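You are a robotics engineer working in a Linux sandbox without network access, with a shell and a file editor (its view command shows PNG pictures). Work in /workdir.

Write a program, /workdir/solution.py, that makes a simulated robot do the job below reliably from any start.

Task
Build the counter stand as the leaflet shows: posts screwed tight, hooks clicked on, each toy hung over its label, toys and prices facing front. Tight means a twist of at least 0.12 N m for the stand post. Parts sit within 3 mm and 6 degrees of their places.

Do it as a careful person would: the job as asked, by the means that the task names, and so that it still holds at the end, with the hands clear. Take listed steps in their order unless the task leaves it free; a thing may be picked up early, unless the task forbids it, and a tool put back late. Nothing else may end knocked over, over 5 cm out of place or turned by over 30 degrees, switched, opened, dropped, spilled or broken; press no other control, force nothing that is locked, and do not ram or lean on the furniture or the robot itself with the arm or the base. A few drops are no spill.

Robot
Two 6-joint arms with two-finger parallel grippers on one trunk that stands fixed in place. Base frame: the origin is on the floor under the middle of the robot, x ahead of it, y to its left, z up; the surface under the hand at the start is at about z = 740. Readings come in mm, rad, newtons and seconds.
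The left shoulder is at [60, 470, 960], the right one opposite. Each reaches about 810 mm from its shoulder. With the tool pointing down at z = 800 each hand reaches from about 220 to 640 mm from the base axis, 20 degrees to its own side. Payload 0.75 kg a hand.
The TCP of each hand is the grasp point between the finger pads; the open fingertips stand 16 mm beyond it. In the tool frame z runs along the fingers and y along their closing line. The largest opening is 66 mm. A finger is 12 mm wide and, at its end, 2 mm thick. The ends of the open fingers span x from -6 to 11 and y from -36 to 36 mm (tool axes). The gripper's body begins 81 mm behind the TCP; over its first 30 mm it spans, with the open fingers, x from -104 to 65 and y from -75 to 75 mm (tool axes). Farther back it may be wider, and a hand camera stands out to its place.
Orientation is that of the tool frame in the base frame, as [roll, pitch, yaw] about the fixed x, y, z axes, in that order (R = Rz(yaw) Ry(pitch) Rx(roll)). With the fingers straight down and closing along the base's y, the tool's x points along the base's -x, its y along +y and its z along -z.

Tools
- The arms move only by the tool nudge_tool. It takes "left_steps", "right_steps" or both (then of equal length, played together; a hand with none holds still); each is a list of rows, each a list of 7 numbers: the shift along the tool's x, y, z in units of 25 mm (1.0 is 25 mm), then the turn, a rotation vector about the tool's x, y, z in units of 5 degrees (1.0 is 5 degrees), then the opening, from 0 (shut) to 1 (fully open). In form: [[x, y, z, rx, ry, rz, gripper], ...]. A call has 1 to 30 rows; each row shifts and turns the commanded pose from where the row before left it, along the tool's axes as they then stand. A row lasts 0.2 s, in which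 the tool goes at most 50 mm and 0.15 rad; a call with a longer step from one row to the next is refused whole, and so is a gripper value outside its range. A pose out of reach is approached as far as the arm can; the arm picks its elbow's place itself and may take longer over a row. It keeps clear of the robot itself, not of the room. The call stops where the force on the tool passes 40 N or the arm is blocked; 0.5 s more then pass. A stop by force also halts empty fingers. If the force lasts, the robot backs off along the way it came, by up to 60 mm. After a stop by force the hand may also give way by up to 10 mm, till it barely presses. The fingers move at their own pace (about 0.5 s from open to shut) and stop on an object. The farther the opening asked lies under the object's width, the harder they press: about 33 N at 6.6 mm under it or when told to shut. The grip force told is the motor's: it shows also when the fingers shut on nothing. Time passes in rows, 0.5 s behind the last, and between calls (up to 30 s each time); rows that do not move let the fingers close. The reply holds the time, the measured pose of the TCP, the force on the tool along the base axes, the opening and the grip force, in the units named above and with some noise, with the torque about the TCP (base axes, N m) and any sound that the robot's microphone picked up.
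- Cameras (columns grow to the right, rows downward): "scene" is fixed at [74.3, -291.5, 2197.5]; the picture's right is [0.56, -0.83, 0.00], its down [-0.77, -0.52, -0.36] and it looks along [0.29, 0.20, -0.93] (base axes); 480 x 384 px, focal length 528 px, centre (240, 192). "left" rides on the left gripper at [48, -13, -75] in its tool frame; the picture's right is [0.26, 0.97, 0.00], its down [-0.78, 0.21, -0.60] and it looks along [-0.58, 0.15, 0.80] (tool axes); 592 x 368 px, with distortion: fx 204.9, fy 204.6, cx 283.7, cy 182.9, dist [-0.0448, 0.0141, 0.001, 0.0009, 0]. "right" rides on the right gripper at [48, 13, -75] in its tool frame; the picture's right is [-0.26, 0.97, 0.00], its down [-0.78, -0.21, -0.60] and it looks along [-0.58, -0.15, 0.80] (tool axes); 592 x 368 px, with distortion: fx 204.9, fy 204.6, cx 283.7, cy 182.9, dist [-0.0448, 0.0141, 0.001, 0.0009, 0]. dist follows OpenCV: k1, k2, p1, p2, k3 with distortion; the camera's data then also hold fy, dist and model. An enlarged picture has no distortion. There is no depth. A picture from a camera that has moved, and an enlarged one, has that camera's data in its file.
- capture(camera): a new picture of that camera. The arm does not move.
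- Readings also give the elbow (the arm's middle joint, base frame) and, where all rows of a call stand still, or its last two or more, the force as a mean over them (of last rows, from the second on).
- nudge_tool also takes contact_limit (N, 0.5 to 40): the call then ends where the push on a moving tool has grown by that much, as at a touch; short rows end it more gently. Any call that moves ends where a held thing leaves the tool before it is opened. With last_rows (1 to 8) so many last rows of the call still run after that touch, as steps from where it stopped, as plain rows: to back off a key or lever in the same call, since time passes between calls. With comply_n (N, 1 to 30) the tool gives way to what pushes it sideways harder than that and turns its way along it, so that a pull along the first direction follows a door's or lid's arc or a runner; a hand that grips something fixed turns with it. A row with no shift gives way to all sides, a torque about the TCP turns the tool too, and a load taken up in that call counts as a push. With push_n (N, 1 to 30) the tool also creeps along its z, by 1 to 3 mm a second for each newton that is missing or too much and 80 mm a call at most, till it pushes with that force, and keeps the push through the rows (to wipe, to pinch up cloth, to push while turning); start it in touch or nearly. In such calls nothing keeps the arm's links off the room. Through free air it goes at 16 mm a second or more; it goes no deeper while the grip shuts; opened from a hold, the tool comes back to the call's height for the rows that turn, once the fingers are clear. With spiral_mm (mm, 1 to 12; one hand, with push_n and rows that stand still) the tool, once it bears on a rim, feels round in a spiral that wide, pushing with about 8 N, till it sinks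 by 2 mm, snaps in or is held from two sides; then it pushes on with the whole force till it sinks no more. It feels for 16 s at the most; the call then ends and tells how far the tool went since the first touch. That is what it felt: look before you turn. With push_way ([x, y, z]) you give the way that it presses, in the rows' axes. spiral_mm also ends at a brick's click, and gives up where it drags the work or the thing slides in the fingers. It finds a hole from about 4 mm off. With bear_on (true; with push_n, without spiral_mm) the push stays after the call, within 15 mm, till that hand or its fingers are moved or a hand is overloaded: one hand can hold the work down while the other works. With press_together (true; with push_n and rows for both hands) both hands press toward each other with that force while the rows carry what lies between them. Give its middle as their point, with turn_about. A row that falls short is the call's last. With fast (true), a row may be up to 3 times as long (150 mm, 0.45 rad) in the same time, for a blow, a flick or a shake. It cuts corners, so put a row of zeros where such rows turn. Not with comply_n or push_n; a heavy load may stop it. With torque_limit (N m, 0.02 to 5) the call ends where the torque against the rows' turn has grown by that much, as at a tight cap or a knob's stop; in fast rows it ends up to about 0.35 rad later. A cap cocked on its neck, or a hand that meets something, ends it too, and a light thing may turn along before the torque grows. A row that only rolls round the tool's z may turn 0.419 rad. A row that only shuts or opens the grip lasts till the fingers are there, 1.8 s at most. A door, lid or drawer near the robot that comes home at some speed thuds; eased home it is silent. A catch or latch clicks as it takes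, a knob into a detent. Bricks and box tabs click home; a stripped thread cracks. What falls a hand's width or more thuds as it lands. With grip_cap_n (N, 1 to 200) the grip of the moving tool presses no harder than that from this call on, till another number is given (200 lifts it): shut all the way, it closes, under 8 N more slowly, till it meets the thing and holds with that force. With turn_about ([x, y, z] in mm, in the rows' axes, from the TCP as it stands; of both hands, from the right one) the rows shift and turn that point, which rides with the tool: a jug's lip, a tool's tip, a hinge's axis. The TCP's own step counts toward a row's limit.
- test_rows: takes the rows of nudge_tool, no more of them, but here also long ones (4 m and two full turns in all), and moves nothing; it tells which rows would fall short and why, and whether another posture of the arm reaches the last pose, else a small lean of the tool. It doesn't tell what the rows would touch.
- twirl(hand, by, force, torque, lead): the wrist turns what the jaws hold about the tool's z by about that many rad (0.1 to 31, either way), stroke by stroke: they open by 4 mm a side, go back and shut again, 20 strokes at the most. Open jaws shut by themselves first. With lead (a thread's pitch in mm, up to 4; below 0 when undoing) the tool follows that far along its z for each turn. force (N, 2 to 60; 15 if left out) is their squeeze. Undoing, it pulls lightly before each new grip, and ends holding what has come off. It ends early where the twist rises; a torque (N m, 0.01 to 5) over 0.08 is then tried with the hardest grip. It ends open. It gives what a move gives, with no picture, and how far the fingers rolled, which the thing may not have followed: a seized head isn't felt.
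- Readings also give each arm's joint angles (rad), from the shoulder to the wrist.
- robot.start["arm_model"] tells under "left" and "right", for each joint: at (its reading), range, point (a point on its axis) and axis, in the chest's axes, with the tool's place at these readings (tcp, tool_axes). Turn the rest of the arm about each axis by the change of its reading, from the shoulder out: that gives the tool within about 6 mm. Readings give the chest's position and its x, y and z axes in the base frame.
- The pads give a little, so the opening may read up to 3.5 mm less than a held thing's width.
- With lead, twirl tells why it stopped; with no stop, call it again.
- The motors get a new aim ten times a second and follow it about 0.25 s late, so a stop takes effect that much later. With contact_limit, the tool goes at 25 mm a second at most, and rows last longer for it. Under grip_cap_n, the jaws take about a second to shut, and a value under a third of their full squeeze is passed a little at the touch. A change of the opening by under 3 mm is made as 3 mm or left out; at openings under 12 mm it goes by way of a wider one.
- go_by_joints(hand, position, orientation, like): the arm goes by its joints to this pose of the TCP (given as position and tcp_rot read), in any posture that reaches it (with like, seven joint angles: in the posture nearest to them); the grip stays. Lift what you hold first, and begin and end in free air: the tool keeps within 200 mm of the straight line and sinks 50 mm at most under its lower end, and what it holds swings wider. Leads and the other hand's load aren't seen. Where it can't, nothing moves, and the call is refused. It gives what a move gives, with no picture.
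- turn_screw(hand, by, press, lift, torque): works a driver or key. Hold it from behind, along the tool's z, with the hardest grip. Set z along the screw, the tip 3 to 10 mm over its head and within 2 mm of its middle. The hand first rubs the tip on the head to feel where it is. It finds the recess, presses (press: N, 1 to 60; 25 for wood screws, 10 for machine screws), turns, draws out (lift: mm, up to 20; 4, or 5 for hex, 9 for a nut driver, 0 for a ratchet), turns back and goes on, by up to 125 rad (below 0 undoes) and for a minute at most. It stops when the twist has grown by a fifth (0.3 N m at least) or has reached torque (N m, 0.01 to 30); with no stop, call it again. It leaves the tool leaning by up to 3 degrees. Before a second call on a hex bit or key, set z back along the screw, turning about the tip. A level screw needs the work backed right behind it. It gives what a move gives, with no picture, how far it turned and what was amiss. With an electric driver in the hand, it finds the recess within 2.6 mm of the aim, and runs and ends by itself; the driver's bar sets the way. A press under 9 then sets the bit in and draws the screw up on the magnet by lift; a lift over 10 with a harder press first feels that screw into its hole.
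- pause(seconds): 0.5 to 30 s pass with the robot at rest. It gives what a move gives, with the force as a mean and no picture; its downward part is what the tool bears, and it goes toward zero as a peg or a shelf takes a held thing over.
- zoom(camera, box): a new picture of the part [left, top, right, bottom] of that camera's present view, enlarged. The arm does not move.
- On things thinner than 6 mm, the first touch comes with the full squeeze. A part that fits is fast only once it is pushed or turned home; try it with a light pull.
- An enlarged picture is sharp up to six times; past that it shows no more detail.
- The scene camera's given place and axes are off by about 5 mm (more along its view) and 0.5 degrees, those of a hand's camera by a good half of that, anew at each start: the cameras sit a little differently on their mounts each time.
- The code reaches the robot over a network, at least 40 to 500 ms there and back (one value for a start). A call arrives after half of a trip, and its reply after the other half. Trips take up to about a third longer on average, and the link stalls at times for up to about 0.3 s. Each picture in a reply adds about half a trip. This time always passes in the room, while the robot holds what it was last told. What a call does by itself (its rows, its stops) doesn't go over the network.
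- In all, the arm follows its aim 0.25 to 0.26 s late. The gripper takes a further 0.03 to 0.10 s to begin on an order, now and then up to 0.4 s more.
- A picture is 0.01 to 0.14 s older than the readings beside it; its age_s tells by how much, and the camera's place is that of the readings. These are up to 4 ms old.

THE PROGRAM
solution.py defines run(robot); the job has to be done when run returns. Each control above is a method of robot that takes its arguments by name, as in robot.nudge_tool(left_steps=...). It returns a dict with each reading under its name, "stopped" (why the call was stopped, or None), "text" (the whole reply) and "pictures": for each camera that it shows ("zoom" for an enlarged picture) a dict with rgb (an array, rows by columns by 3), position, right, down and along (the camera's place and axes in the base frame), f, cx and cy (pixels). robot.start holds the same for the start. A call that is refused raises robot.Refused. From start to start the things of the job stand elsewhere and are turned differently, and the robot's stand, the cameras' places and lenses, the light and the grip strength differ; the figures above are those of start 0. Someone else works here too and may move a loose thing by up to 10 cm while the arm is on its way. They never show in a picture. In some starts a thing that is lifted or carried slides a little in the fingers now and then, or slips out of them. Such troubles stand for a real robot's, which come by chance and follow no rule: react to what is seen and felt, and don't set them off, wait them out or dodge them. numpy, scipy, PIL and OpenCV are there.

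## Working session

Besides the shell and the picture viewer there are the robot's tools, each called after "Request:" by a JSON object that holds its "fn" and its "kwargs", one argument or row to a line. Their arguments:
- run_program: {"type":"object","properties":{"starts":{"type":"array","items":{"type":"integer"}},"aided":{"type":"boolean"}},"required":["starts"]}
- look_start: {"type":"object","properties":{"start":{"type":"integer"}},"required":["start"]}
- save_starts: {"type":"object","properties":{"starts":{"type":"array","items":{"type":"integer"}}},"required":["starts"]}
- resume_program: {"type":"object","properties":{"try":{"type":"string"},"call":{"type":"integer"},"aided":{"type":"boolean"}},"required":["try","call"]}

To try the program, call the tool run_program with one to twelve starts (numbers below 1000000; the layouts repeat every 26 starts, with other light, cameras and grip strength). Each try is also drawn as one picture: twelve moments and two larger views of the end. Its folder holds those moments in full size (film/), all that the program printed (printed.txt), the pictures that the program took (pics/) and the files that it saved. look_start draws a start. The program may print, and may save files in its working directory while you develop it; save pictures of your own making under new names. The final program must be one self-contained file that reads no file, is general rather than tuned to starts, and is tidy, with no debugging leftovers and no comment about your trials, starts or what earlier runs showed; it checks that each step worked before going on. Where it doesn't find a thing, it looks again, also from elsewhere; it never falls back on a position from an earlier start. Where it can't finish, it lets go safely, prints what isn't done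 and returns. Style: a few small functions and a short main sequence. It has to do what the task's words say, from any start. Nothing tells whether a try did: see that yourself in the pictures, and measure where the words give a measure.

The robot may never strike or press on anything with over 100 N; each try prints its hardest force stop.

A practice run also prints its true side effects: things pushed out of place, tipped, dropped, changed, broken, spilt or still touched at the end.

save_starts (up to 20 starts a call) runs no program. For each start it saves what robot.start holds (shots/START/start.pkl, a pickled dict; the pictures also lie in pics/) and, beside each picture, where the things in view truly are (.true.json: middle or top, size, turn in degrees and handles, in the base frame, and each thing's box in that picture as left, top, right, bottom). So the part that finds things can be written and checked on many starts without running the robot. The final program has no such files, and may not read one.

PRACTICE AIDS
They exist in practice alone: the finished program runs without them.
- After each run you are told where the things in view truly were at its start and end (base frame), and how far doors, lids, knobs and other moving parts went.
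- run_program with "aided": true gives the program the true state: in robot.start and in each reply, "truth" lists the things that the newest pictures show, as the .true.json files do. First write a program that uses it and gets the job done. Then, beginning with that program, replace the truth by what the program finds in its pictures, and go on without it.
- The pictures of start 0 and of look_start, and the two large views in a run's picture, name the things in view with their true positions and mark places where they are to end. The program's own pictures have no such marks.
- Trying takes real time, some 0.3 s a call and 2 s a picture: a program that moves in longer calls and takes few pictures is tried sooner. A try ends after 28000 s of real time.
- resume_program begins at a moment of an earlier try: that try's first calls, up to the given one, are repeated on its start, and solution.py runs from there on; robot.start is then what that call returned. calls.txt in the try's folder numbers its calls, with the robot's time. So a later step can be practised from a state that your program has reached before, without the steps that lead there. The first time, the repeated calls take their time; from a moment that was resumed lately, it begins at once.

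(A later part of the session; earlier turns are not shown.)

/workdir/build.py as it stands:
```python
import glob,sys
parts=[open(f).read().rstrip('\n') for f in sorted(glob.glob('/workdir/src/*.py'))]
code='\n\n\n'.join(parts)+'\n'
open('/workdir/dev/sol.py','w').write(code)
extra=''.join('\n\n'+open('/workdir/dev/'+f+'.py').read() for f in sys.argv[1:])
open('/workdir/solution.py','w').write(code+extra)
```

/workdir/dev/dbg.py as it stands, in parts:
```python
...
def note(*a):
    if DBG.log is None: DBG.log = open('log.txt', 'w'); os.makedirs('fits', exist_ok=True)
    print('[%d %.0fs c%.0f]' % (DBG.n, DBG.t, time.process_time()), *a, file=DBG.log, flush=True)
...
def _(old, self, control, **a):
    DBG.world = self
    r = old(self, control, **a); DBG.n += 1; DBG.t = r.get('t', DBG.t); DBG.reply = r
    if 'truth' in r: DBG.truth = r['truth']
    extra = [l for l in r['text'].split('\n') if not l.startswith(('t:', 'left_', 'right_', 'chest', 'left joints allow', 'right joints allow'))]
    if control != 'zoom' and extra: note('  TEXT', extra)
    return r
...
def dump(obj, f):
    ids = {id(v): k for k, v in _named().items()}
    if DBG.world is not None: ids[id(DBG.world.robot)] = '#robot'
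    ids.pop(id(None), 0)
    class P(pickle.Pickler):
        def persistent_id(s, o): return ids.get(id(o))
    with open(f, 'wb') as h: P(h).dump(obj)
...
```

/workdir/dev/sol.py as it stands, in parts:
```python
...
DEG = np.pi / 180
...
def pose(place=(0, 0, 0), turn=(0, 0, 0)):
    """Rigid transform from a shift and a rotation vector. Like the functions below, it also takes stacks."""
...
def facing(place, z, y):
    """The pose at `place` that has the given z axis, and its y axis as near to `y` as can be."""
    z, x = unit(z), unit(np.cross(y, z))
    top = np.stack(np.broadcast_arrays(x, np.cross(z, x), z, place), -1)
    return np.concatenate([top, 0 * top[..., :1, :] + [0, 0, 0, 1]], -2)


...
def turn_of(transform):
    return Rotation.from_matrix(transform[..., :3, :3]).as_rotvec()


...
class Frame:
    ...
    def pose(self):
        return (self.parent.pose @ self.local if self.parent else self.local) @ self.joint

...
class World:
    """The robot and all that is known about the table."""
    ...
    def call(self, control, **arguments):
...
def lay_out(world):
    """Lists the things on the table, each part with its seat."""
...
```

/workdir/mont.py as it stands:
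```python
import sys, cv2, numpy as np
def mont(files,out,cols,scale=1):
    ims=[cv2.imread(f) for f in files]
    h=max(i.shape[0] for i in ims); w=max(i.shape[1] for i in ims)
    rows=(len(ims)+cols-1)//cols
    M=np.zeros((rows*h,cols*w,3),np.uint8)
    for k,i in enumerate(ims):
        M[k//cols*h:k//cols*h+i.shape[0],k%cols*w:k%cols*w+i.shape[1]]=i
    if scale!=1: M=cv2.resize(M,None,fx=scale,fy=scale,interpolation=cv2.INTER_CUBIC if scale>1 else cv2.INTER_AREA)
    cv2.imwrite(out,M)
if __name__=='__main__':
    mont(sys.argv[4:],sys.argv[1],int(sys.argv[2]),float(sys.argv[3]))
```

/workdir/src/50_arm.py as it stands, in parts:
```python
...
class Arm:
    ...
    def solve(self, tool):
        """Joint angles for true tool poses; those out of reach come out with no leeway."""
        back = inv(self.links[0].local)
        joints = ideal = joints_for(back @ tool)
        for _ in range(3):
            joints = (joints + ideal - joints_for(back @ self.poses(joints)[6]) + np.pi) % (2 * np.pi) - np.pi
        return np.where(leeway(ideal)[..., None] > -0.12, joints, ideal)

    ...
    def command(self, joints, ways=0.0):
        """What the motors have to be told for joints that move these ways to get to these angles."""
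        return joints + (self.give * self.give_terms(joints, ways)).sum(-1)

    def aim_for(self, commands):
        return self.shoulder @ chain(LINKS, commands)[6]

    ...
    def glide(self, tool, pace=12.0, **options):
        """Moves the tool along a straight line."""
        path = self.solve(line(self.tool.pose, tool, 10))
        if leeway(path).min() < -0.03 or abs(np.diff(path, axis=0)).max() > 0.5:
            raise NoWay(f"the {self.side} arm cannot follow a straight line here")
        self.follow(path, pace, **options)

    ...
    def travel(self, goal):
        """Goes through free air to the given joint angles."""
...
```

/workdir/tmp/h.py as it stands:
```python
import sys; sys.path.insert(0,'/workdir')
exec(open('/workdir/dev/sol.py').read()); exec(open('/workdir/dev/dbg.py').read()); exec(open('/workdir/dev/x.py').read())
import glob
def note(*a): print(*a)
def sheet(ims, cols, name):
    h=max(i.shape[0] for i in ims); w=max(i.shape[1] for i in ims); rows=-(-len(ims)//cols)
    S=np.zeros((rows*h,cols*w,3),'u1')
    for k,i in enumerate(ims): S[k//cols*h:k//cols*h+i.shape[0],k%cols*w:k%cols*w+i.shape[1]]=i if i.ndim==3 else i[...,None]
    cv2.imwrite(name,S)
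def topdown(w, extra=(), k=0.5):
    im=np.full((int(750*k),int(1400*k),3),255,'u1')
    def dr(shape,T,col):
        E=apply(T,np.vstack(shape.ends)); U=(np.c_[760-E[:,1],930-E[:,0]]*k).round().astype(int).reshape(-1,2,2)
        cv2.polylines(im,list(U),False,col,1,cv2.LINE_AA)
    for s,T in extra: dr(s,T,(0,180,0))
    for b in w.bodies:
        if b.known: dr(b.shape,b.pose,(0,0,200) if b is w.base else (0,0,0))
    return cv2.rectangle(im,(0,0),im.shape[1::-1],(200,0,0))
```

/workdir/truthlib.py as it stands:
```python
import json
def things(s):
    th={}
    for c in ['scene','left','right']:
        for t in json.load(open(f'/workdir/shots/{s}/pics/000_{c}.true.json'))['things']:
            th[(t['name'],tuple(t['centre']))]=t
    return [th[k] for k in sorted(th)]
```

```bash
cd /workdir && ./lg 033_start17 'INSTALL|MISHAP|TOW|PICK|HANDOVER|GRIP|STEP|SITS|PUSH|TEXT|SEAT|PULL|ASTRAY' 190 | awk '{k=$2" "$3" "$4" "$5" "$6} k==p1||k==p2{n++; p2=p1;p1=k; if(n>3)next} k!=p1&&k!=p2{n=0;p2=p1;p1=k} {print}' | head -190
```

```text
161 TOW [2, 6] -0.7 [539.32 126.03] 90
206 INSTALL post 0 0
206 PICK post 0 0 16 17 0.7 0.4 128
213 GRIP post 20 19.0 25.1
214 SEAT 0.4
232 STEP ([[-0.5, 0.4, 2.7]], [0.3, 0.3, 0.2]) [-0.7 1.6 2.9]
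236 SITS post ([[-0.3, 0.5, 3.3]], [0.0, 0.4, -0.3])
369 INSTALL post 1 0
369 PICK post 0 0 16 17 0.4 0.2 218
378 GRIP post 20 19.0 24.9
379 SEAT 0.2
398 STEP ([[0.6, 0.4, 3.4]], [-0.0, 0.0, -0.5]) [-2.2 -0.1 2]
402 SITS post ([[1.0, 0.4, 3.0]], [-0.1, 0.0, -0.5])
505 INSTALL bar 2 0
505 PICK bar 0 0 0 28 2.2 0.5 43
513 GRIP bar 3.5 3.7 24.9
514 SEAT 0.5
544 STEP ([[-1.5, -0.6, 62.2], [-1.5, -1.1, 62.7]], [-0.7, -0.1, -0.1]) [4.6 -3.4 -1.6]
547 STEP ([[-0.1, 0.6, 32.8], [-0.1, -0.4, 33.7]], [-0.6, -0.2, -0.2]) [-1.6 -0.2 -4]
550 STEP ([[0.5, 1.0, 2.2], [0.5, -0.6, 1.8]], [-0.4, 0.1, -0.3]) [-0.8 -1.1 -3.4]
554 SITS bar ([[0.8, 1.3, 0.9], [0.8, -0.0, -1.0]], [-0.1, 0.3, -0.2])
554 TOW [6, 6] -2.1 [521.78 141.72] 84
571 TEXT ['stops so far: 1, the hardest at 42 N', 'stopped in row 2 (right hand): the force on the tool passed its limit at 42 N (the readings are from after the stop); the commanded pose is
571 MISHAP stopped in row 2 (right hand): the force on the tool passed its limit at 42 N (the readings are from after the stop); the commanded pose is now the measured one [17.8, 24.3]
572 TEXT ['stops so far: 1, the hardest at 42 N']
573 TEXT ['stops so far: 2, the hardest at 42 N', 'stopped in row 9 (right hand): the force on the tool passed its limit at 40 N (the readings are from after the stop); the commanded pose is
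573 TOW [10, 14, 14, 14] -2.0 [519.8 143.89] 84
574 TEXT ['stops so far: 2, the hardest at 42 N']
575 TEXT ['stops so far: 2, the hardest at 42 N']
576 TEXT ['stops so far: 3, the hardest at 44 N', 'stopped in row 18 (right hand): the force on the tool passed its limit at 44 N (the readings are from after the stop); the commanded pose i
576 MISHAP stopped in row 18 (right hand): the force on the tool passed its limit at 44 N (the readings are from after the stop); the commanded pose is now the measured one [17.8, 36.6]
577 TEXT ['stops so far: 3, the hardest at 44 N']
578 TEXT ['stops so far: 3, the hardest at 44 N']
597 TEXT ['stops so far: 3, the hardest at 44 N']
601 TOW [30, 26, 26] inf [444.1 125.42] 64
601 MISHAP no hand gets at the base [65.9, 36.6]
602 TEXT ['stops so far: 3, the hardest at 44 N']
603 TEXT ['stops so far: 3, the hardest at 44 N']
604 TOW [22, 22, 24] inf [443.37 125.17] 64
604 MISHAP no hand gets at the base [65.9, 36.6]
605 TOW [22, 22, 24] inf [443.33 125.07] 64
605 MISHAP no hand gets at the base [65.9, 36.6]
606 TOW [22, 22, 22] inf [443.36 125.17] 64
606 MISHAP no hand gets at the base [65.9, 36.6]
607 TOW [22, 22, 22] inf [443.35 125.07] 64
607 MISHAP no hand gets at the base [65.9, 36.6]
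608 TOW [22, 22, 24] inf [443.36 125.16] 64
608 MISHAP no hand gets at the base [65.9, 36.6]
609 TOW [22, 22, 24] inf [443.33 125.05] 64
609 MISHAP no hand gets at the base [65.9, 36.6]
610 TOW [22, 22, 20] inf [443.33 125.1] 64
610 MISHAP no hand gets at the base [65.9, 36.6]
611 TOW [22, 22, 22] inf [443.36 125.15] 64
611 MISHAP no hand gets at the base [65.9, 36.6]
612 TOW [22, 22, 22] inf [443.34 125.01] 64
612 MISHAP no hand gets at the base [65.9, 36.6]
613 TOW [22, 22, 24] inf [443.36 125.14] 64
613 MISHAP no hand gets at the base [65.9, 36.6]
614 TOW [22, 22, 20] inf [443.36 125.05] 64
614 MISHAP no hand gets at the base [65.9, 36.6]
615 TOW [22, 22, 20] inf [443.35 125.09] 64
615 MISHAP no hand gets at the base [65.9, 36.6]
616 TOW [22, 22, 22] inf [443.34 125.08] 64
616 MISHAP no hand gets at the base [65.9, 36.6]
617 TOW [22, 22, 20] inf [443.36 125.13] 64
617 MISHAP no hand gets at the base [65.9, 36.6]
618 TOW [22, 22, 22] inf [443.36 125.03] 64
618 MISHAP no hand gets at the base [65.9, 36.6]
619 TOW [22, 22, 20] inf [443.37 125.13] 64
619 MISHAP no hand gets at the base [65.9, 36.6]
620 TOW [22, 22, 22] inf [443.36 125.02] 64
620 MISHAP no hand gets at the base [65.9, 36.6]
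621 TOW [22, 22, 22] inf [443.36 125.12] 64
621 MISHAP no hand gets at the base [65.9, 36.6]
623 TOW [22, 22, 24] inf [443.36 125.1] 64
623 MISHAP no hand gets at the base [65.9, 36.6]
624 TOW [22, 22, 22] inf [443.35 125.06] 64
624 MISHAP no hand gets at the base [65.9, 36.6]
625 TOW [22, 22, 22] inf [443.34 125.08] 64
625 MISHAP no hand gets at the base [65.9, 36.6]
626 TOW [22, 22, 20] inf [443.36 125.06] 64
626 MISHAP no hand gets at the base [65.9, 36.6]
627 TOW [22, 22, 24] inf [443.36 125.07] 64
627 MISHAP no hand gets at the base [65.9, 36.6]
628 TOW [22, 22, 24] inf [443.36 125.06] 64
628 MISHAP no hand gets at the base [65.9, 36.6]
629 TOW [22, 22, 22] inf [443.37 125.05] 64
629 MISHAP no hand gets at the base [65.9, 36.6]
630 TOW [22, 22, 20] inf [443.34 125.03] 64
630 MISHAP no hand gets at the base [65.9, 36.6]
631 INSTALL hook 3 0
631 PICK hook 1 0 0 55 2.7 1.1 30
632 TEXT ['stops so far: 3, the hardest at 44 N']
633 TEXT ['stops so far: 3, the hardest at 44 N']
634 TEXT ['stops so far: 3, the hardest at 44 N']
635 TEXT ['stops so far: 3, the hardest at 44 N']
644 GRIP hook 3.0 2.6 25.3
645 TEXT ['stops so far: 3, the hardest at 44 N']
645 SEAT 0.3
646 TEXT ['stops so far: 3, the hardest at 44 N']
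647 TEXT ['stops so far: 3, the hardest at 44 N']
648 TEXT ['stops so far: 3, the hardest at 44 N']
666 STEP ([[-0.0, 0.2, 1.5]], [0.4, 1.9, -0.4]) [0.1 0.7 0.8]
667 TEXT ['stops so far: 3, the hardest at 44 N']
668 TEXT ['stops so far: 3, the hardest at 44 N']
670 SITS hook ([[-0.1, 0.2, 1.5]], [1.4, 1.0, -0.1])
671 TEXT ['stops so far: 3, the hardest at 44 N']
672 TEXT ['stops so far: 3, the hardest at 44 N']
673 TEXT ['stops so far: 3, the hardest at 44 N']
677 TEXT ['heard: snap', 'stops so far: 3, the hardest at 44 N']
677 PUSH 17 [2.9 -4.6 13.8] True
678 TEXT ['stops so far: 3, the hardest at 44 N']
678 INSTALL hook 4 0
678 PICK hook 1 0 0 152 6.4 2.9 27
679 TEXT ['stops so far: 3, the hardest at 44 N']
680 TEXT ['stops so far: 3, the hardest at 44 N']
681 TEXT ['stops so far: 3, the hardest at 44 N']
682 TEXT ['stops so far: 3, the hardest at 44 N']
690 GRIP hook 2.7 1.4 24.5
691 TEXT ['stops so far: 3, the hardest at 44 N']
691 SEAT 0.8
692 TEXT ['stops so far: 3, the hardest at 44 N']
693 TEXT ['stops so far: 3, the hardest at 44 N']
694 TEXT ['stops so far: 3, the hardest at 44 N']
709 STEP ([[0.7, -0.5, 2.3]], [0.1, -0.2, 0.4]) [-0.8 -1.3 -0.7]
710 TEXT ['stops so far: 3, the hardest at 44 N']
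711 TEXT ['stops so far: 3, the hardest at 44 N']
713 SITS hook ([[0.3, 0.2, 1.2]], [1.3, 0.7, -0.3])
714 TEXT ['stops so far: 3, the hardest at 44 N']
715 TEXT ['stops so far: 3, the hardest at 44 N']
716 TEXT ['stops so far: 3, the hardest at 44 N']
722 TEXT ['heard: snap', 'stops so far: 3, the hardest at 44 N']
722 PUSH 17 [-1.4 2.2 16.9] True
723 TEXT ['stops so far: 3, the hardest at 44 N']
723 INSTALL hook 5 0
723 PICK hook 1 0 0 47 9.1 6.6 39
724 TEXT ['stops so far: 3, the hardest at 44 N']
725 TEXT ['stops so far: 3, the hardest at 44 N']
726 TEXT ['stops so far: 3, the hardest at 44 N']
728 TEXT ['stops so far: 3, the hardest at 44 N']
731 GRIP hook 3.0 2.6 24.8
731 PULL [49.89 22.51 16.31 20.31 17.34 13.84 -69.33 -68.35 -21.33 29.77 43.72 33.72 11.74 -6.17 0.11 36.79]
732 TEXT ['stops so far: 3, the hardest at 44 N']
733 TEXT ['stops so far: 3, the hardest at 44 N']
733 SEAT inf
733 HANDOVER hook 6.6 [18 19 19 20 21 27 28 28 28 27 28 28.] [3.88 -30.38 20.12] [-0.4 -0.34 -0.85]
734 TEXT ['stops so far: 3, the hardest at 44 N']
735 TEXT ['stops so far: 3, the hardest at 44 N']
736 TEXT ['stops so far: 3, the hardest at 44 N']
739 TEXT ['stops so far: 3, the hardest at 44 N']
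747 GRIP hook 3.0 2.7 24.9
748 TEXT ['stops so far: 3, the hardest at 44 N']
749 TEXT ['stops so far: 3, the hardest at 44 N']
749 SEAT 0.3
750 TEXT ['stops so far: 3, the hardest at 44 N']
751 TEXT ['stops so far: 3, the hardest at 44 N']
752 TEXT ['stops so far: 3, the hardest at 44 N']
771 STEP ([[-0.5, -0.8, 1.2]], [0.2, -0.3, -0.4]) [0.6 0.4 1.4]
772 TEXT ['stops so far: 3, the hardest at 44 N']
773 TEXT ['stops so far: 3, the hardest at 44 N']
775 SITS hook ([[0.3, -0.3, 1.6]], [1.1, -1.5, 0.2])
776 TEXT ['stops so far: 3, the hardest at 44 N']
777 TEXT ['stops so far: 3, the hardest at 44 N']
778 TEXT ['stops so far: 3, the hardest at 44 N']
783 TEXT ['heard: snap', 'stops so far: 3, the hardest at 44 N']
783 PUSH 17 [0.4 0.5 12.8] True
784 TEXT ['stops so far: 3, the hardest at 44 N']
784 INSTALL hook 6 0
784 PICK hook 1 0 0 147 13.3 6.0 4
785 TEXT ['stops so far: 3, the hardest at 44 N']
786 TEXT ['stops so far: 3, the hardest at 44 N']
787 TEXT ['stops so far: 3, the hardest at 44 N']
788 TEXT ['stops so far: 3, the hardest at 44 N']
792 MISHAP the hook is not where it was [0.0, 15.8]
793 TEXT ['stops so far: 3, the hardest at 44 N']
794 INSTALL hook 6 1
810 TEXT ['stops so far: 3, the hardest at 44 N']
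811 TEXT ['stops so far: 3, the hardest at 44 N']
813 TEXT ['stops so far: 3, the hardest at 44 N']
814 PICK hook 0 0 0 0 inf 11.3 0
814 MISHAP no hand gets at the hook [0.0, 65.8]
815 TEXT ['stops so far: 3, the hardest at 44 N']
816 INSTALL hook 6 2
816 PICK hook 0 0 0 0 inf 11.3 0
816 MISHAP no hand gets at the hook [0.0, 65.8]
817 INSTALL hook 6 3
817 PICK hook 0 0 0 0 inf 11.3 0
817 MISHAP no hand gets at the hook [0.0, 65.8]
818 INSTALL hook 6 4
818 PICK hook 0 0 0 0 inf 11.3 0
```

```bash
cd /workdir && sed -i "s/'left joints allow', 'right joints allow'))\]/'left joints allow', 'right joints allow', 'stops so far'))]/" dev/dbg.py && ./lg 033_start17 'INSTALL|MISHAP|TOW|PICK|HANDOVER|GRIP|STEP|SITS|PUSH|TEXT|SEAT|PULL|ASTRAY' 190 819 | grep -v "TEXT \['stops so far: ., the hardest at .. N'\]" | head -150; ls runs/033_start17 | head -30
```

```text
819 INSTALL hook 6 5
819 PICK hook 0 0 0 0 inf 11.3 0
819 MISHAP no hand gets at the hook [0.0, 65.8]
820 INSTALL hook 6 6
820 PICK hook 0 0 0 0 inf 11.3 0
820 MISHAP no hand gets at the hook [0.0, 65.8]
821 INSTALL toy card 8 0
821 PICK toy card 0 4 0 51 6.5 4.5 69
831 GRIP toy card 1.6 0.5 24.9
832 SEAT inf
832 HANDOVER toy card 4.5 [16 17 17 17 17 18 17 17 18 18 18 18.] [-27.22 0 56.11] [0.5 0 -0.87]
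847 GRIP toy card 1.6 0.6 24.6
849 SEAT 0.4
871 STEP ([[2.4, -43.7, 13.1]], [-1.3, -6.4, 0.3]) [1.9 1.4 -0.7]
874 STEP ([[-0.9, -24.0, 3.2]], [-0.2, 0.3, 0.3]) [-1.5 -2.6 0.1]
877 STEP ([[0.8, -0.1, 4.8]], [-0.1, 0.2, -0.0]) [0.1 -0.2 -0.2]
881 SITS toy card ([[2.2, -0.8, 2.9]], [2.1, -0.4, -0.0])
881 INSTALL toy card 10 0
881 PICK toy card 0 6 0 51 9.5 7.4 22
892 GRIP toy card 1.6 0.0 19.8
894 MISHAP the fingers missed the toy card [15.0, 14.6]
897 INSTALL toy card 10 1
917 PICK toy card 0 6 0 57 10.6 7.4 7
926 GRIP toy card 1.6 0.0 19.6
928 MISHAP the fingers missed the toy card [15.0, 14.6]
931 INSTALL toy card 10 2
951 PICK toy card 0 5 0 33 10.9 7.4 7
959 GRIP toy card 1.6 2.7 24.9
960 SEAT inf
960 HANDOVER toy card 7.4 [19 27 27 27 27 27 27 27 27 27 27 28.] [-27.22 0 56.11] [0.5 0 -0.87]
975 GRIP toy card 1.6 0.6 24.1
977 SEAT 2.2
979 MISHAP no clear way for the right arm [14.1, 0.6]
981 INSTALL toy card 10 3
981 SEAT 2.2
981 MISHAP no clear way for the right arm [14.1, 0.6]
986 INSTALL toy card 7 0
986 PICK toy card 0 0 0 0 inf inf 0
986 MISHAP no hand gets at the toy card [14.1, 14.6]
988 INSTALL toy card 7 1
988 PICK toy card 0 0 0 0 inf inf 0
988 MISHAP no hand gets at the toy card [14.1, 14.6]
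989 INSTALL toy card 7 2
989 PICK toy card 0 0 0 0 inf inf 0
989 MISHAP no hand gets at the toy card [14.1, 14.6]
990 INSTALL toy card 10 4
1010 PICK toy card 1 6 0 6 6.4 3.4 52
1023 GRIP toy card 1.6 7.7 25.4
1024 SEAT 2.2
1047 STEP ([[1.4, -39.0, 5.9]], [0.3, 0.0, -0.6]) [5.2 5.8 0.7]
1050 STEP ([[0.7, -24.8, 2.9]], [-0.2, -0.1, -0.3]) [4.3 5.4 0.4]
1053 STEP ([[-0.6, -1.7, 2.3]], [-0.6, -1.3, -0.2]) [2.1 2.5 1.1]
1057 SITS toy card ([[-2.4, -1.3, 1.2]], [0.5, -1.9, 1.2])
1057 INSTALL toy card 7 3
1057 PICK toy card 0 0 0 0 inf inf 0
1057 MISHAP no hand gets at the toy card [65.8, 14.6]
1061 INSTALL toy card 7 4
1061 PICK toy card 0 0 0 0 inf inf 0
1061 MISHAP no hand gets at the toy card [65.8, 14.6]
1062 INSTALL toy card 7 5
1062 PICK toy card 0 0 0 0 inf inf 0
1062 MISHAP no hand gets at the toy card [65.8, 14.6]
1063 INSTALL toy card 7 6
1063 PICK toy card 0 0 0 0 inf inf 0
1063 MISHAP no hand gets at the toy card [65.8, 14.6]
1064 INSTALL price holder 11 0
1064 PICK price holder 1 0 0 31 2.4 1.4 30
1073 GRIP price holder 11 10.4 25.4
1074 SEAT 1.1
1091 STEP ([[-0.5, -0.6, 2.0]], [-0.3, 0.1, -0.3]) [0 0.3 -0.1]
1095 SITS price holder ([[-0.8, -0.2, 0.6]], [0.7, -0.9, -0.2])
1095 INSTALL price holder 12 0
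1095 PICK price holder 0 0 0 0 inf 18.6 0
1095 MISHAP no hand gets at the price holder [65.8, 24.3]
1098 INSTALL price holder 12 1
1098 PICK price holder 0 0 0 0 inf 18.6 0
1098 MISHAP no hand gets at the price holder [65.8, 24.3]
1099 INSTALL price holder 12 2
1099 PICK price holder 0 0 0 0 inf 18.6 0
1099 MISHAP no hand gets at the price holder [65.8, 24.3]
1100 INSTALL price holder 13 0
1100 PICK price holder 0 0 0 0 inf 14.7 0
1100 MISHAP no hand gets at the price holder [65.8, 24.3]
1101 INSTALL price holder 13 1
1101 PICK price holder 0 0 0 0 inf 14.7 0
1101 MISHAP no hand gets at the price holder [65.8, 24.3]
1102 INSTALL price holder 13 2
1102 PICK price holder 0 0 0 0 inf 14.7 0
1102 MISHAP no hand gets at the price holder [65.8, 24.3]
1103 INSTALL price holder 12 3
1103 PICK price holder 0 0 0 0 inf 18.6 0
1103 MISHAP no hand gets at the price holder [65.8, 24.3]
1104 INSTALL price holder 12 4
1104 PICK price holder 0 0 0 0 inf 18.6 0
1104 MISHAP no hand gets at the price holder [65.8, 24.3]
1105 INSTALL price holder 12 5
1105 PICK price holder 0 0 0 0 inf 18.6 0
1105 MISHAP no hand gets at the price holder [65.8, 24.3]
1106 INSTALL price holder 13 3
1106 PICK price holder 0 0 0 0 inf 14.7 0
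1106 MISHAP no hand gets at the price holder [65.8, 24.3]
1107 INSTALL price holder 13 4
1107 PICK price holder 0 0 0 0 inf 14.7 0
1107 MISHAP no hand gets at the price holder [65.8, 24.3]
1108 INSTALL price holder 13 5
1108 PICK price holder 0 0 0 0 inf 14.7 0
1108 MISHAP no hand gets at the price holder [65.8, 24.3]
1109 INSTALL price holder 12 6
1109 PICK price holder 0 0 0 0 inf 18.6 0
1109 MISHAP no hand gets at the price holder [65.8, 24.3]
1110 INSTALL price holder 13 6
1110 PICK price holder 0 0 0 0 inf 14.7 0
1110 MISHAP no hand gets at the price holder [65.8, 24.3]
1111 INSTALL header 15 0
1111 PICK header 0 0 0 35 3.6 1.1 32
1119 MISHAP the header is not where it was [17.3, 24.3]
1122 INSTALL header 15 1
1142 PICK header 0 0 0 29 2.6 0.2 43
1151 GRIP header 4 3.2 24.7
1152 SEAT 0.2
1176 STEP ([[-0.8, 0.5, 9.5], [-0.8, 0.5, 9.4]], [0.3, 0.0, -0.0]) [-1.8 1.3 -0.4]
1179 STEP ([[-0.8, 0.5, 1.3], [-0.8, 0.6, 1.1]], [0.0, 0.0, 0.0]) [-0.2 1.3 -0.4]
1183 SITS header ([[-0.2, 0.7, 0.4], [-0.2, 0.3, 0.5]], [-0.0, -0.0, -0.1])
1185 SITS toy card ([[0.4, -1.0, 0.5]], [1.8, -1.0, 0.2])
1187 SITS toy card ([[1.0, -1.8, 0.5]], [1.2, -0.4, 0.2])
1189 SITS price holder ([[-0.5, -0.5, 0.4]], [0.8, -1.1, -0.0])
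calls.txt
film
film.png
fits
log.txt
pics
plan1005.jpg
plan1005.pkl
plan1137.jpg
plan1137.pkl
plan21.jpg
plan21.pkl
plan57.jpg
plan57.pkl
plan596.jpg
plan596.pkl
plan809.jpg
plan809.pkl
plan912.jpg
plan912.pkl
plan946.jpg
plan946.pkl
printed.txt
solution.py
state_1057.pkl
state_1061.pkl
state_1062.pkl
state_1063.pkl
state_1064.pkl
state_1095.pkl
```

```bash
cd /workdir && cat tmp/t7.py; ls -d runs/*/state_seen.pkl | tr '\n' ' '; python -c "
from truthlib import things
for t in things(17): print({k:v for k,v in t.items() if k not in ('box',)})
"
```

```text
exec(open('/workdir/tmp/h.py').read())
ims=[]
for f in sys.argv[1:]:
    w=restore(None,glob.glob(f'runs/{f}/state_seen.pkl')[0])
    w.__dict__.setdefault('parts',[]); [setattr(b,'shape',POST_RACK) for b in w.bodies if b.shape is None]
    t=time.time(); p=plan_tow(w); T=w.base.pose; print(f,T[:2,3].round(),round(turn_of(T)[2]/DEG),p,round(time.time()-t,1),end=' -> ')
    ex=[]
    for k in p: T=T@PULLS[k]; ex.append((BASE,T))
    print(T[:2,3].round(),round(turn_of(T)[2]/DEG))
    ims.append(topdown(w,ex[::-3]))
sheet(ims,3,'tmp/m.png')
runs/009_start5/state_seen.pkl runs/010_start5/state_seen.pkl runs/029_start22/state_seen.pkl runs/029_start25/state_seen.pkl runs/029_start31/state_seen.pkl runs/029_start35/state_seen.pkl runs/030_start0/state_seen.pkl runs/030_start1/state_seen.pkl runs/030_start10/state_seen.pkl runs/030_start11/state_seen.pkl runs/030_start12/state_seen.pkl runs/030_start2/state_seen.pkl runs/030_start25/state_seen.pkl runs/030_start3/state_seen.pkl runs/030_start4/state_seen.pkl runs/030_start6/state_seen.pkl runs/030_start7/state_seen.pkl runs/030_start8/state_seen.pkl runs/033_start0/state_seen.pkl runs/033_start1/state_seen.pkl runs/033_start17/state_seen.pkl runs/033_start5/state_seen.pkl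 {'name': 'blue toy card', 'centre': [329.0, 337.0, 756.0], 'size': [72.0, 22.0, 112.0], 'yaw': 39.0, 'tilt': 90, 'foot_top_z': [738.0, 774.0]}
{'name': 'display hook', 'centre': [593.0, -85.0, 750.0], 'size': [24.0, 88.0, 48.0], 'yaw': -168.0, 'tilt': 90, 'foot_top_z': [736.0, 765.0]}
{'name': 'display hook', 'centre': [597.0, -214.0, 782.0], 'size': [24.0, 88.0, 48.0], 'yaw': -75.0, 'tilt': 3, 'foot_top_z': [756.0, 808.0]}
{'name': 'display hook', 'centre': [609.0, -259.0, 782.0], 'size': [24.0, 88.0, 48.0], 'yaw': -75.0, 'tilt': 3, 'foot_top_z': [756.0, 808.0]}
{'name': 'green toy card', 'centre': [753.0, 276.0, 751.0], 'size': [72.0, 22.0, 112.0], 'yaw': -95.0, 'tilt': 90, 'foot_top_z': [740.0, 762.0]}
{'name': 'header sign', 'centre': [308.0, 64.0, 770.0], 'size': [364.0, 20.0, 60.0], 'yaw': -88.0, 'tilt': 0, 'foot_top_z': [740.0, 800.0]}
{'name': 'hook bar', 'centre': [424.0, 114.0, 765.0], 'size': [364.0, 24.0, 50.0], 'yaw': -91.0, 'tilt': 0, 'foot_top_z': [740.0, 790.0]}
{'name': 'pink toy card', 'centre': [496.0, 500.0, 751.0], 'size': [72.0, 22.0, 112.0], 'yaw': -13.0, 'tilt': 90, 'foot_top_z': [740.0, 762.0]}
{'name': 'price ticket holder', 'centre': [354.0, 40.0, 753.0], 'size': [52.0, 11.0, 26.0], 'yaw': -77.0, 'tilt': 0, 'foot_top_z': [740.0, 766.0]}
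{'name': 'price ticket holder', 'centre': [384.0, -74.0, 753.0], 'size': [52.0, 11.0, 26.0], 'yaw': 88.0, 'tilt': 0, 'foot_top_z': [740.0, 766.0]}
{'name': 'price ticket holder', 'centre': [408.0, -401.0, 753.0], 'size': [52.0, 11.0, 26.0], 'yaw': -116.0, 'tilt': 0, 'foot_top_z': [740.0, 766.0]}
{'name': 'price ticket holder', 'centre': [552.0, -383.0, 753.0], 'size': [52.0, 11.0, 26.0], 'yaw': -88.0, 'tilt': 0, 'foot_top_z': [740.0, 766.0]}
{'name': 'stand base', 'centre': [533.0, 124.0, 752.0], 'size': [384.0, 136.0, 25.0], 'yaw': 89.0, 'tilt': 0, 'foot_top_z': [740.0, 765.0]}
{'name': 'stand post', 'centre': [585.0, 387.0, 864.0], 'size': [28.0, 28.0, 220.0], 'yaw': -90.0, 'tilt': 0, 'foot_top_z': [754.0, 974.0]}
{'name': 'stand post', 'centre': [585.0, 463.0, 864.0], 'size': [28.0, 28.0, 220.0], 'yaw': -90.0, 'tilt': 0, 'foot_top_z': [754.0, 974.0]}
{'name': 'yellow toy card', 'centre': [432.0, 638.0, 751.0], 'size': [72.0, 22.0, 112.0], 'yaw': 143.0, 'tilt': 90, 'foot_top_z': [740.0, 762.0]}
```

```bash
cd /workdir && cat > tmp/lay.py <<'E'
import sys; sys.path.insert(0,'/workdir')
import numpy as np, cv2
from truthlib import things
k=0.36; ims=[]
for s in map(int,sys.argv[1:]):
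    im=np.full((int(750*k),int(1400*k),3),255,'u1')
    def px(P): P=np.atleast_2d(P); return (np.c_[760-P[:,1],930-P[:,0]]*k).round().astype(int)
    seen={}
    for ss in (s,s+26):
        if ss<40:
            for t in things(ss): seen[(t['name'],round(t['centre'][0]/40),round(t['centre'][1]/40))]=t
            break
    for t in seen.values():
        a=np.radians(t['yaw']); R=np.array([[np.cos(a),-np.sin(a)],[np.sin(a),np.cos(a)]])
        sx,sy,sz=t['size']
        if t['tilt']>45: sy=sz if 'card' in t['name'] else sy
        P=np.array([[-1,-1],[1,-1],[1,1],[-1,1]])*[sx/2,sy/2]@R.T+t['centre'][:2]
        col={'base':(0,0,255),'card':(0,160,0),'price':(200,0,200),'bar':(0,0,0),'header':(0,140,255),'post':(255,0,0),'display':(120,120,0)}
        c=[v for kk,v in col.items() if kk in t['name']][0]
        cv2.polylines(im,[px(P)],True,c,1,cv2.LINE_AA)
        if 'base' in t['name'] or 'bar' in t['name']: cv2.polylines(im,[px(P[:2])],False,c,2,cv2.LINE_AA)
    cv2.putText(im,str(s),(5,20),0,.7,(0,0,0),2)
    ims.append(cv2.rectangle(im,(0,0),im.shape[1::-1],(200,0,0)))
cols=3
while len(ims)%cols: ims.append(ims[0]*0)
cv2.imwrite('/workdir/tmp/m.png',np.vstack([np.hstack(ims[i:i+cols]) for i in range(0,len(ims),cols)]))
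E
python tmp/lay.py 0 8 12 13 15 16 17 19 20 22 23 2; python mont.py tmp/m2.png 2 1.5 shots/{12,17,19,22}/pics/000_scene.png
```

```text
(no output)
```

View /workdir/tmp/m.png

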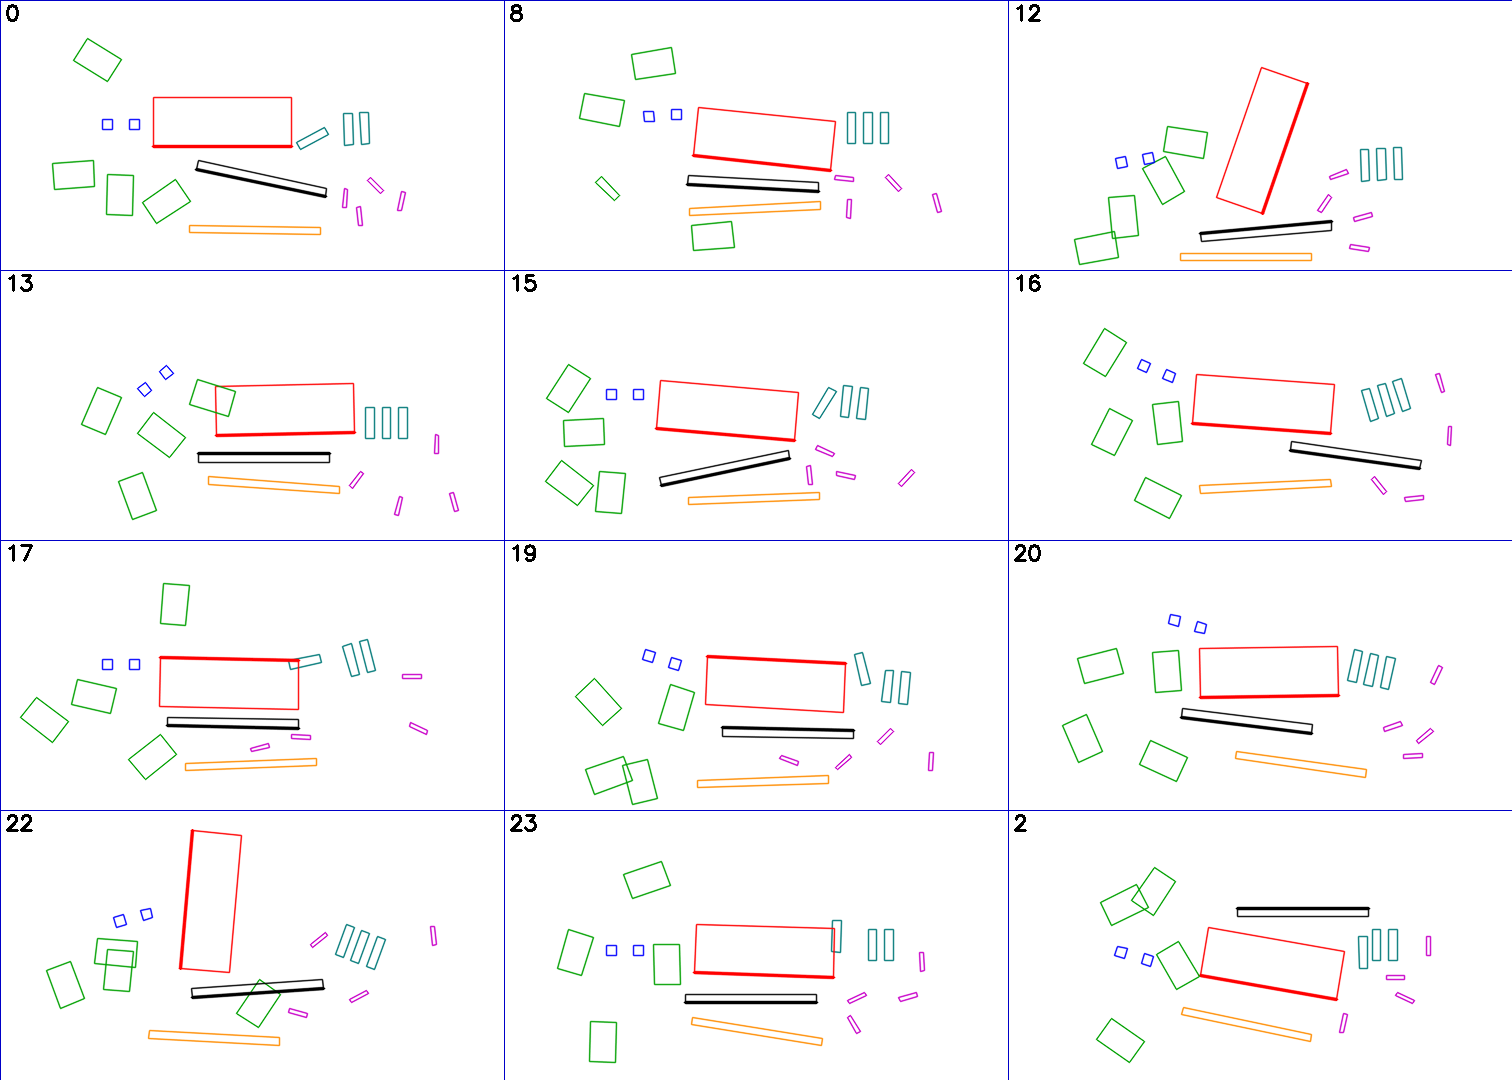

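View /workdir/tmp/m2.png

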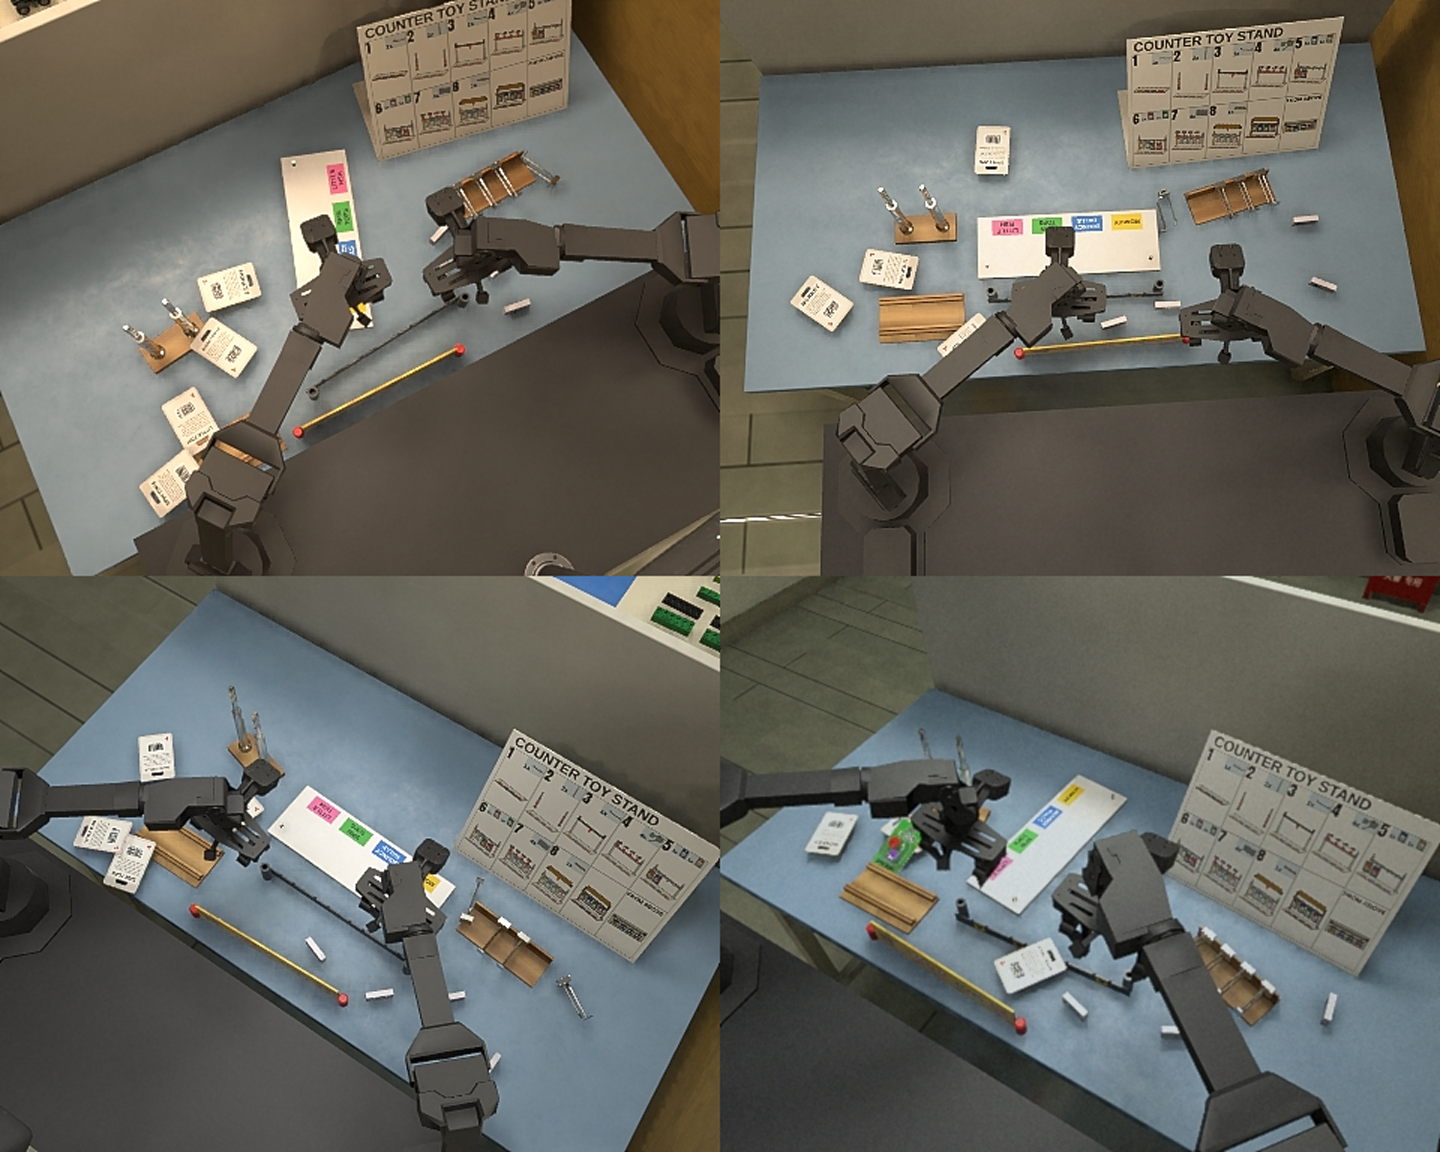

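```bash
cd /workdir && for r in runs/03[123]_start*; do ./lg $(basename $r) 'INSTALL|STEP|jams|PICK' 110 | awk -v r=$(basename $r) '/INSTALL/{k=$3} /PICK/{g=$0} /STEP/{s=$0} /jams/{print r,k,"JAM",s}'; done; ./lg 033_start0 '.' 175 205 232 | grep -v CHECKP
```

```text
033_start0 post JAM 345 STEP ([[0.7, -0.8, 13.8]], [-0.6, 0.4, -0.0]) [0.2 -1.2 -0.9]
033_start0 bar JAM 1023 STEP ([[-0.8, -1.0, 70.6], [-0.8, -0.8, 70.4]], [1.0, 0.0, 0.0]) [-4.7 3.3 1.7]
033_start0 bar JAM 1053 STEP ([[0.5, -2.3, 63.3], [0.4, 0.2, 71.0]], [0.2, -1.3, 0.4]) [-4.7 4 -0.4]
033_start0 price JAM 2516 STEP ([[0.5, 0.4, 8.1]], [1.4, -0.1, 0.3]) [-3.8 2.7 4.4]
033_start0 price JAM 2540 STEP ([[0.6, 0.4, 8.5]], [1.7, -0.1, 0.0]) [-5.5 4.8 5.3]
033_start0 price JAM 2563 STEP ([[1.1, 0.9, 12.1]], [2.3, -0.3, -0.4]) [-7.1 3.2 6.5]
033_start1 post JAM 198 STEP ([[-1.1, 2.7, 13.5]], [-1.8, 1.0, -0.4]) [0.7 -0.2 7.5]
033_start1 post JAM 221 STEP ([[3.0, 1.1, 13.2]], [-1.5, -0.7, 0.1]) [-1.2 2.3 5.1]
205 move l 4 2.2s tcp [586.9 376.2 896.8] miss [-0.5 0.3 1.1] dq [-0.6 -2 0.2 1.5 4 -0.6] F [-2.4 0.2 -0.3] w 32.9
206 fit l_post ok 0.91 sur 0.8 inno [-0.1 -0.2 -0.7 0 0 0.5] at [592.8 381.9 865.3]
207 move l 3 1.9s tcp [594.9 381.9 881.6] miss [1.4 -1 1.6] dq [-1.1 -0.9 -2.8 2.1 -2.9 0.4] F [1.6 -1.2 -0.6] w 32.9
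208 move l 2 1.6s tcp [591.8 383.6 878.5] miss [-1.7 0.7 -1.5] dq [-0.4 -0.8 6.9 2.1 0 -2.1] F [-2.9 1 -0.7] w 32.9
209 move l 2 1.6s tcp [594.4 382.4 879.6] miss [0.9 -0.5 -0.5] dq [-0.3 4.5 -6.5 -1.3 2.7 -1.2] F [0.4 -0.5 -0.4] w 32.9
210 GRIP post 20 18.9 32.9
211 move l 6 2.2s tcp [592.9 382.1 915] miss [-1.4 -0.3 -4.5] dq [0.6 5.6 2.9 -7.2 -0.1 5.5] F [-0.9 -0.4 -2.4] w 18.9
211 SEAT 0.3
212 move l 2 3.1s tcp [644.7 312.4 915.9] miss [0.1 2.5 -2.5] dq [4.9 2.5 2.6 -3.2 -1.9 4.2] F [1.7 0.3 -1.9] w 18.9
213 move r 2 5.6s tcp [472.4 148.4 879.1] miss [-2.2 1.3 1] dq [3.3 -1.3 -1.9 7.4 3.3 -7.3] F [2.5 3.2 0.2] w 66.1
214 fit r_post ok 0.85 sur 0.1 inno [-0.6 1.6 -0.6 0.9 0.8 0.1] at [644.6 312.9 901]
215 fit l_post ok 0.93 sur 1.4 inno [0.2 -1.6 0.4 -1 -0.7 -1.3] at [642.7 313.2 901.4]
216 fit s_base ok 0.92 sur 0.1 inno [-0.1 0 -0.3 0 0 0] at [601.4 137.7 752.5]
217 fit r_post ok 0.77 sur 1.4 inno [0.4 0.9 -0.2 0 0 0.1] at [642.8 313.2 901.4]
217 fit r_base ok 0.88 sur 1.6 inno [-0.6 0.3 0.8 0 -0.1 -0.1] at [601.1 137.9 752.5]
218 fit s_post ok 0.87 sur 0.3 inno [0.3 -0.5 0 0.1 0 -0.5] at [642.3 312.8 900.7]
218 fit s_base ok 0.90 sur 0.3 inno [-0.1 0.2 -0.3 0 -0.1 0] at [601.1 137.9 752.5]
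219 move l 4 2.8s tcp [644.6 310.4 894.3] miss [0.2 0.5 0.3] dq [1.8 -2 3.1 -2.5 -4.9 1.4] F [0.2 -0.7 -0.8] w 18.9
220 fit r_post ok 0.80 sur 0.5 inno [-0.3 0 -0.1 -0.1 0.2 0] at [643.1 310.6 879.2]
220 fit r_base ok 0.91 sur 0.1 inno [0 -0.1 0.1 0 -0.1 -0.1] at [601.1 137.9 752.5]
221 fit l_post ok 0.90 sur 0.1 inno [0 -0.2 0.1 0 0 -0.3] at [643.1 311.2 879.4]
221 fit l_base FAIL
222 fit s_post ok 0.89 sur 0.6 inno [0.3 -0.2 0 0.1 0 1.1] at [643 311 879.4]
222 fit s_base ok 0.91 sur 0.2 inno [-0.1 0 -0.1 0 -0.1 0] at [601.1 137.9 752.5]
223 move l 3 2.7s tcp [644.5 310.1 880.4] miss [-0.2 0.1 2.6] dq [0.2 -4.7 -0.5 -2.6 3.9 1.9] F [-3.7 1.2 4.1] w 18.9
224 fit r_post ok 0.87 sur 0.3 inno [-0.4 0.5 -0.5 1.2 0.7 0] at [643 310.2 865.2]
224 fit r_base ok 0.96 sur 0.8 inno [0.3 -0.4 0.3 -0.1 0 -0.2] at [601.2 137.8 752.5]
225 fit l_post ok 0.90 sur 0.7 inno [0.2 -0.1 0.3 -0.8 -0.6 -0.3] at [642.7 310.9 866]
225 fit l_base ok 0.97 sur 0.8 inno [-0.5 0.3 0.2 0 0 0.2] at [601.4 138 752.5]
225 STEP ([[-0.9, 0.3, 4.0]], [0.6, 0.1, -0.1]) [-3.7 1.2 4.1]
227 move l 6 2.2s tcp [624 306.8 919.1] miss [0.9 0.5 -1] dq [2.7 4.1 -4.9 -5.9 1.1 3.9] F [0.5 0.1 -0.3] w 32.9
228 fit l_base ok 0.98 sur 0.2 inno [0.2 0.3 0 0 0 0.2] at [601.5 137.8 752.5]
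228 fit l_post ok 0.88 sur 0.0 inno [0 0.1 0 0.1 0 -0.1] at [642.2 310.7 866]
229 fit r_base ok 0.92 sur 0.7 inno [0.4 -0.5 0.2 0 0 -0.2] at [601.3 137.7 752.5]
229 fit r_post ok 0.88 sur 0.6 inno [0.2 0.6 -0.3 0 0 0.1] at [642.8 310.4 865.7]
229 SITS post ([[-0.8, 0.7, 3.7]], [0.6, -0.0, 0.1])
229 SWING 20 25
230 move r 2 6.4s tcp [41.2 -248.6 1119.6] miss [1.4 0.7 -0.1] dq [-4 1 -0.4 -2.8 -1.6 3.9] F [0.2 -0.1 0.7] w 66.1
231 move l 3 3.4s tcp [628.8 293.6 917.1] miss [-1.7 1.1 1.3] dq [0.4 -9 12.4 -0.3 -0.1 -8.4] F [-4.9 2.7 -1.6] w 32.9
232 fit l_base ok 1.00 sur 0.3 inno [-1 -0.3 0 0 0 0.1] at [601 138.4 752.5]
```

```bash
cd /workdir && cat > dev/e1.py <<'E'
def run(robot):
    w=World(robot); lay_out(w); w.wanted=set(); out=[]
    L,R=w.arms
    for arm in w.arms: arm.glide(pose(max(1100 - arm.tool.pose[2, 3], 20) * Z) @ arm.tool.pose, free=False)
    for P in ([(640,400,1080),(1,0,-.5)],[(420,250,1050),(.3,-.2,-1)]):
        for a in w.arms:
            m=np.array([1,a.sign,1]); a.travel(a.solve(facing(P[0]*m,P[1]*m,Y)))
        c0=[a.command(a.goal) for a in w.arms]
        B=np.array([5,9,6,3,2.5,6])/1000
        seq=list(np.r_[0,np.linspace(0,2.4,13),np.linspace(0,-2.4,13),0,1.5,0,-1.5,0,1.5,0,-1.5,2,-2,2,-2,1,-1,1,-1,3,-3,0,5,-5,0])
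        for s in seq:
            rows={}
            for a,c in zip(w.arms,c0):
                aim=a.aim_for(c+s*B); st=inv(a.aim)@aim; a.aim=aim
                rows[a.side+'_steps']=[np.r_[st[:3,3]/25,turn_of(st)/(5*DEG),1].tolist()]
            r=w.call('nudge_tool',**rows)
            out.append((s,r['t'],[(a.joints-a.goal)*1e3 for a in w.arms]))
            note('S %.1f'%s,*[((a.joints-a.goal)/B).round(1) for a in w.arms])
    pickle.dump(out,open('o.pkl','wb'))
E
python build.py dbg x e1
```

```text
(no output)
```

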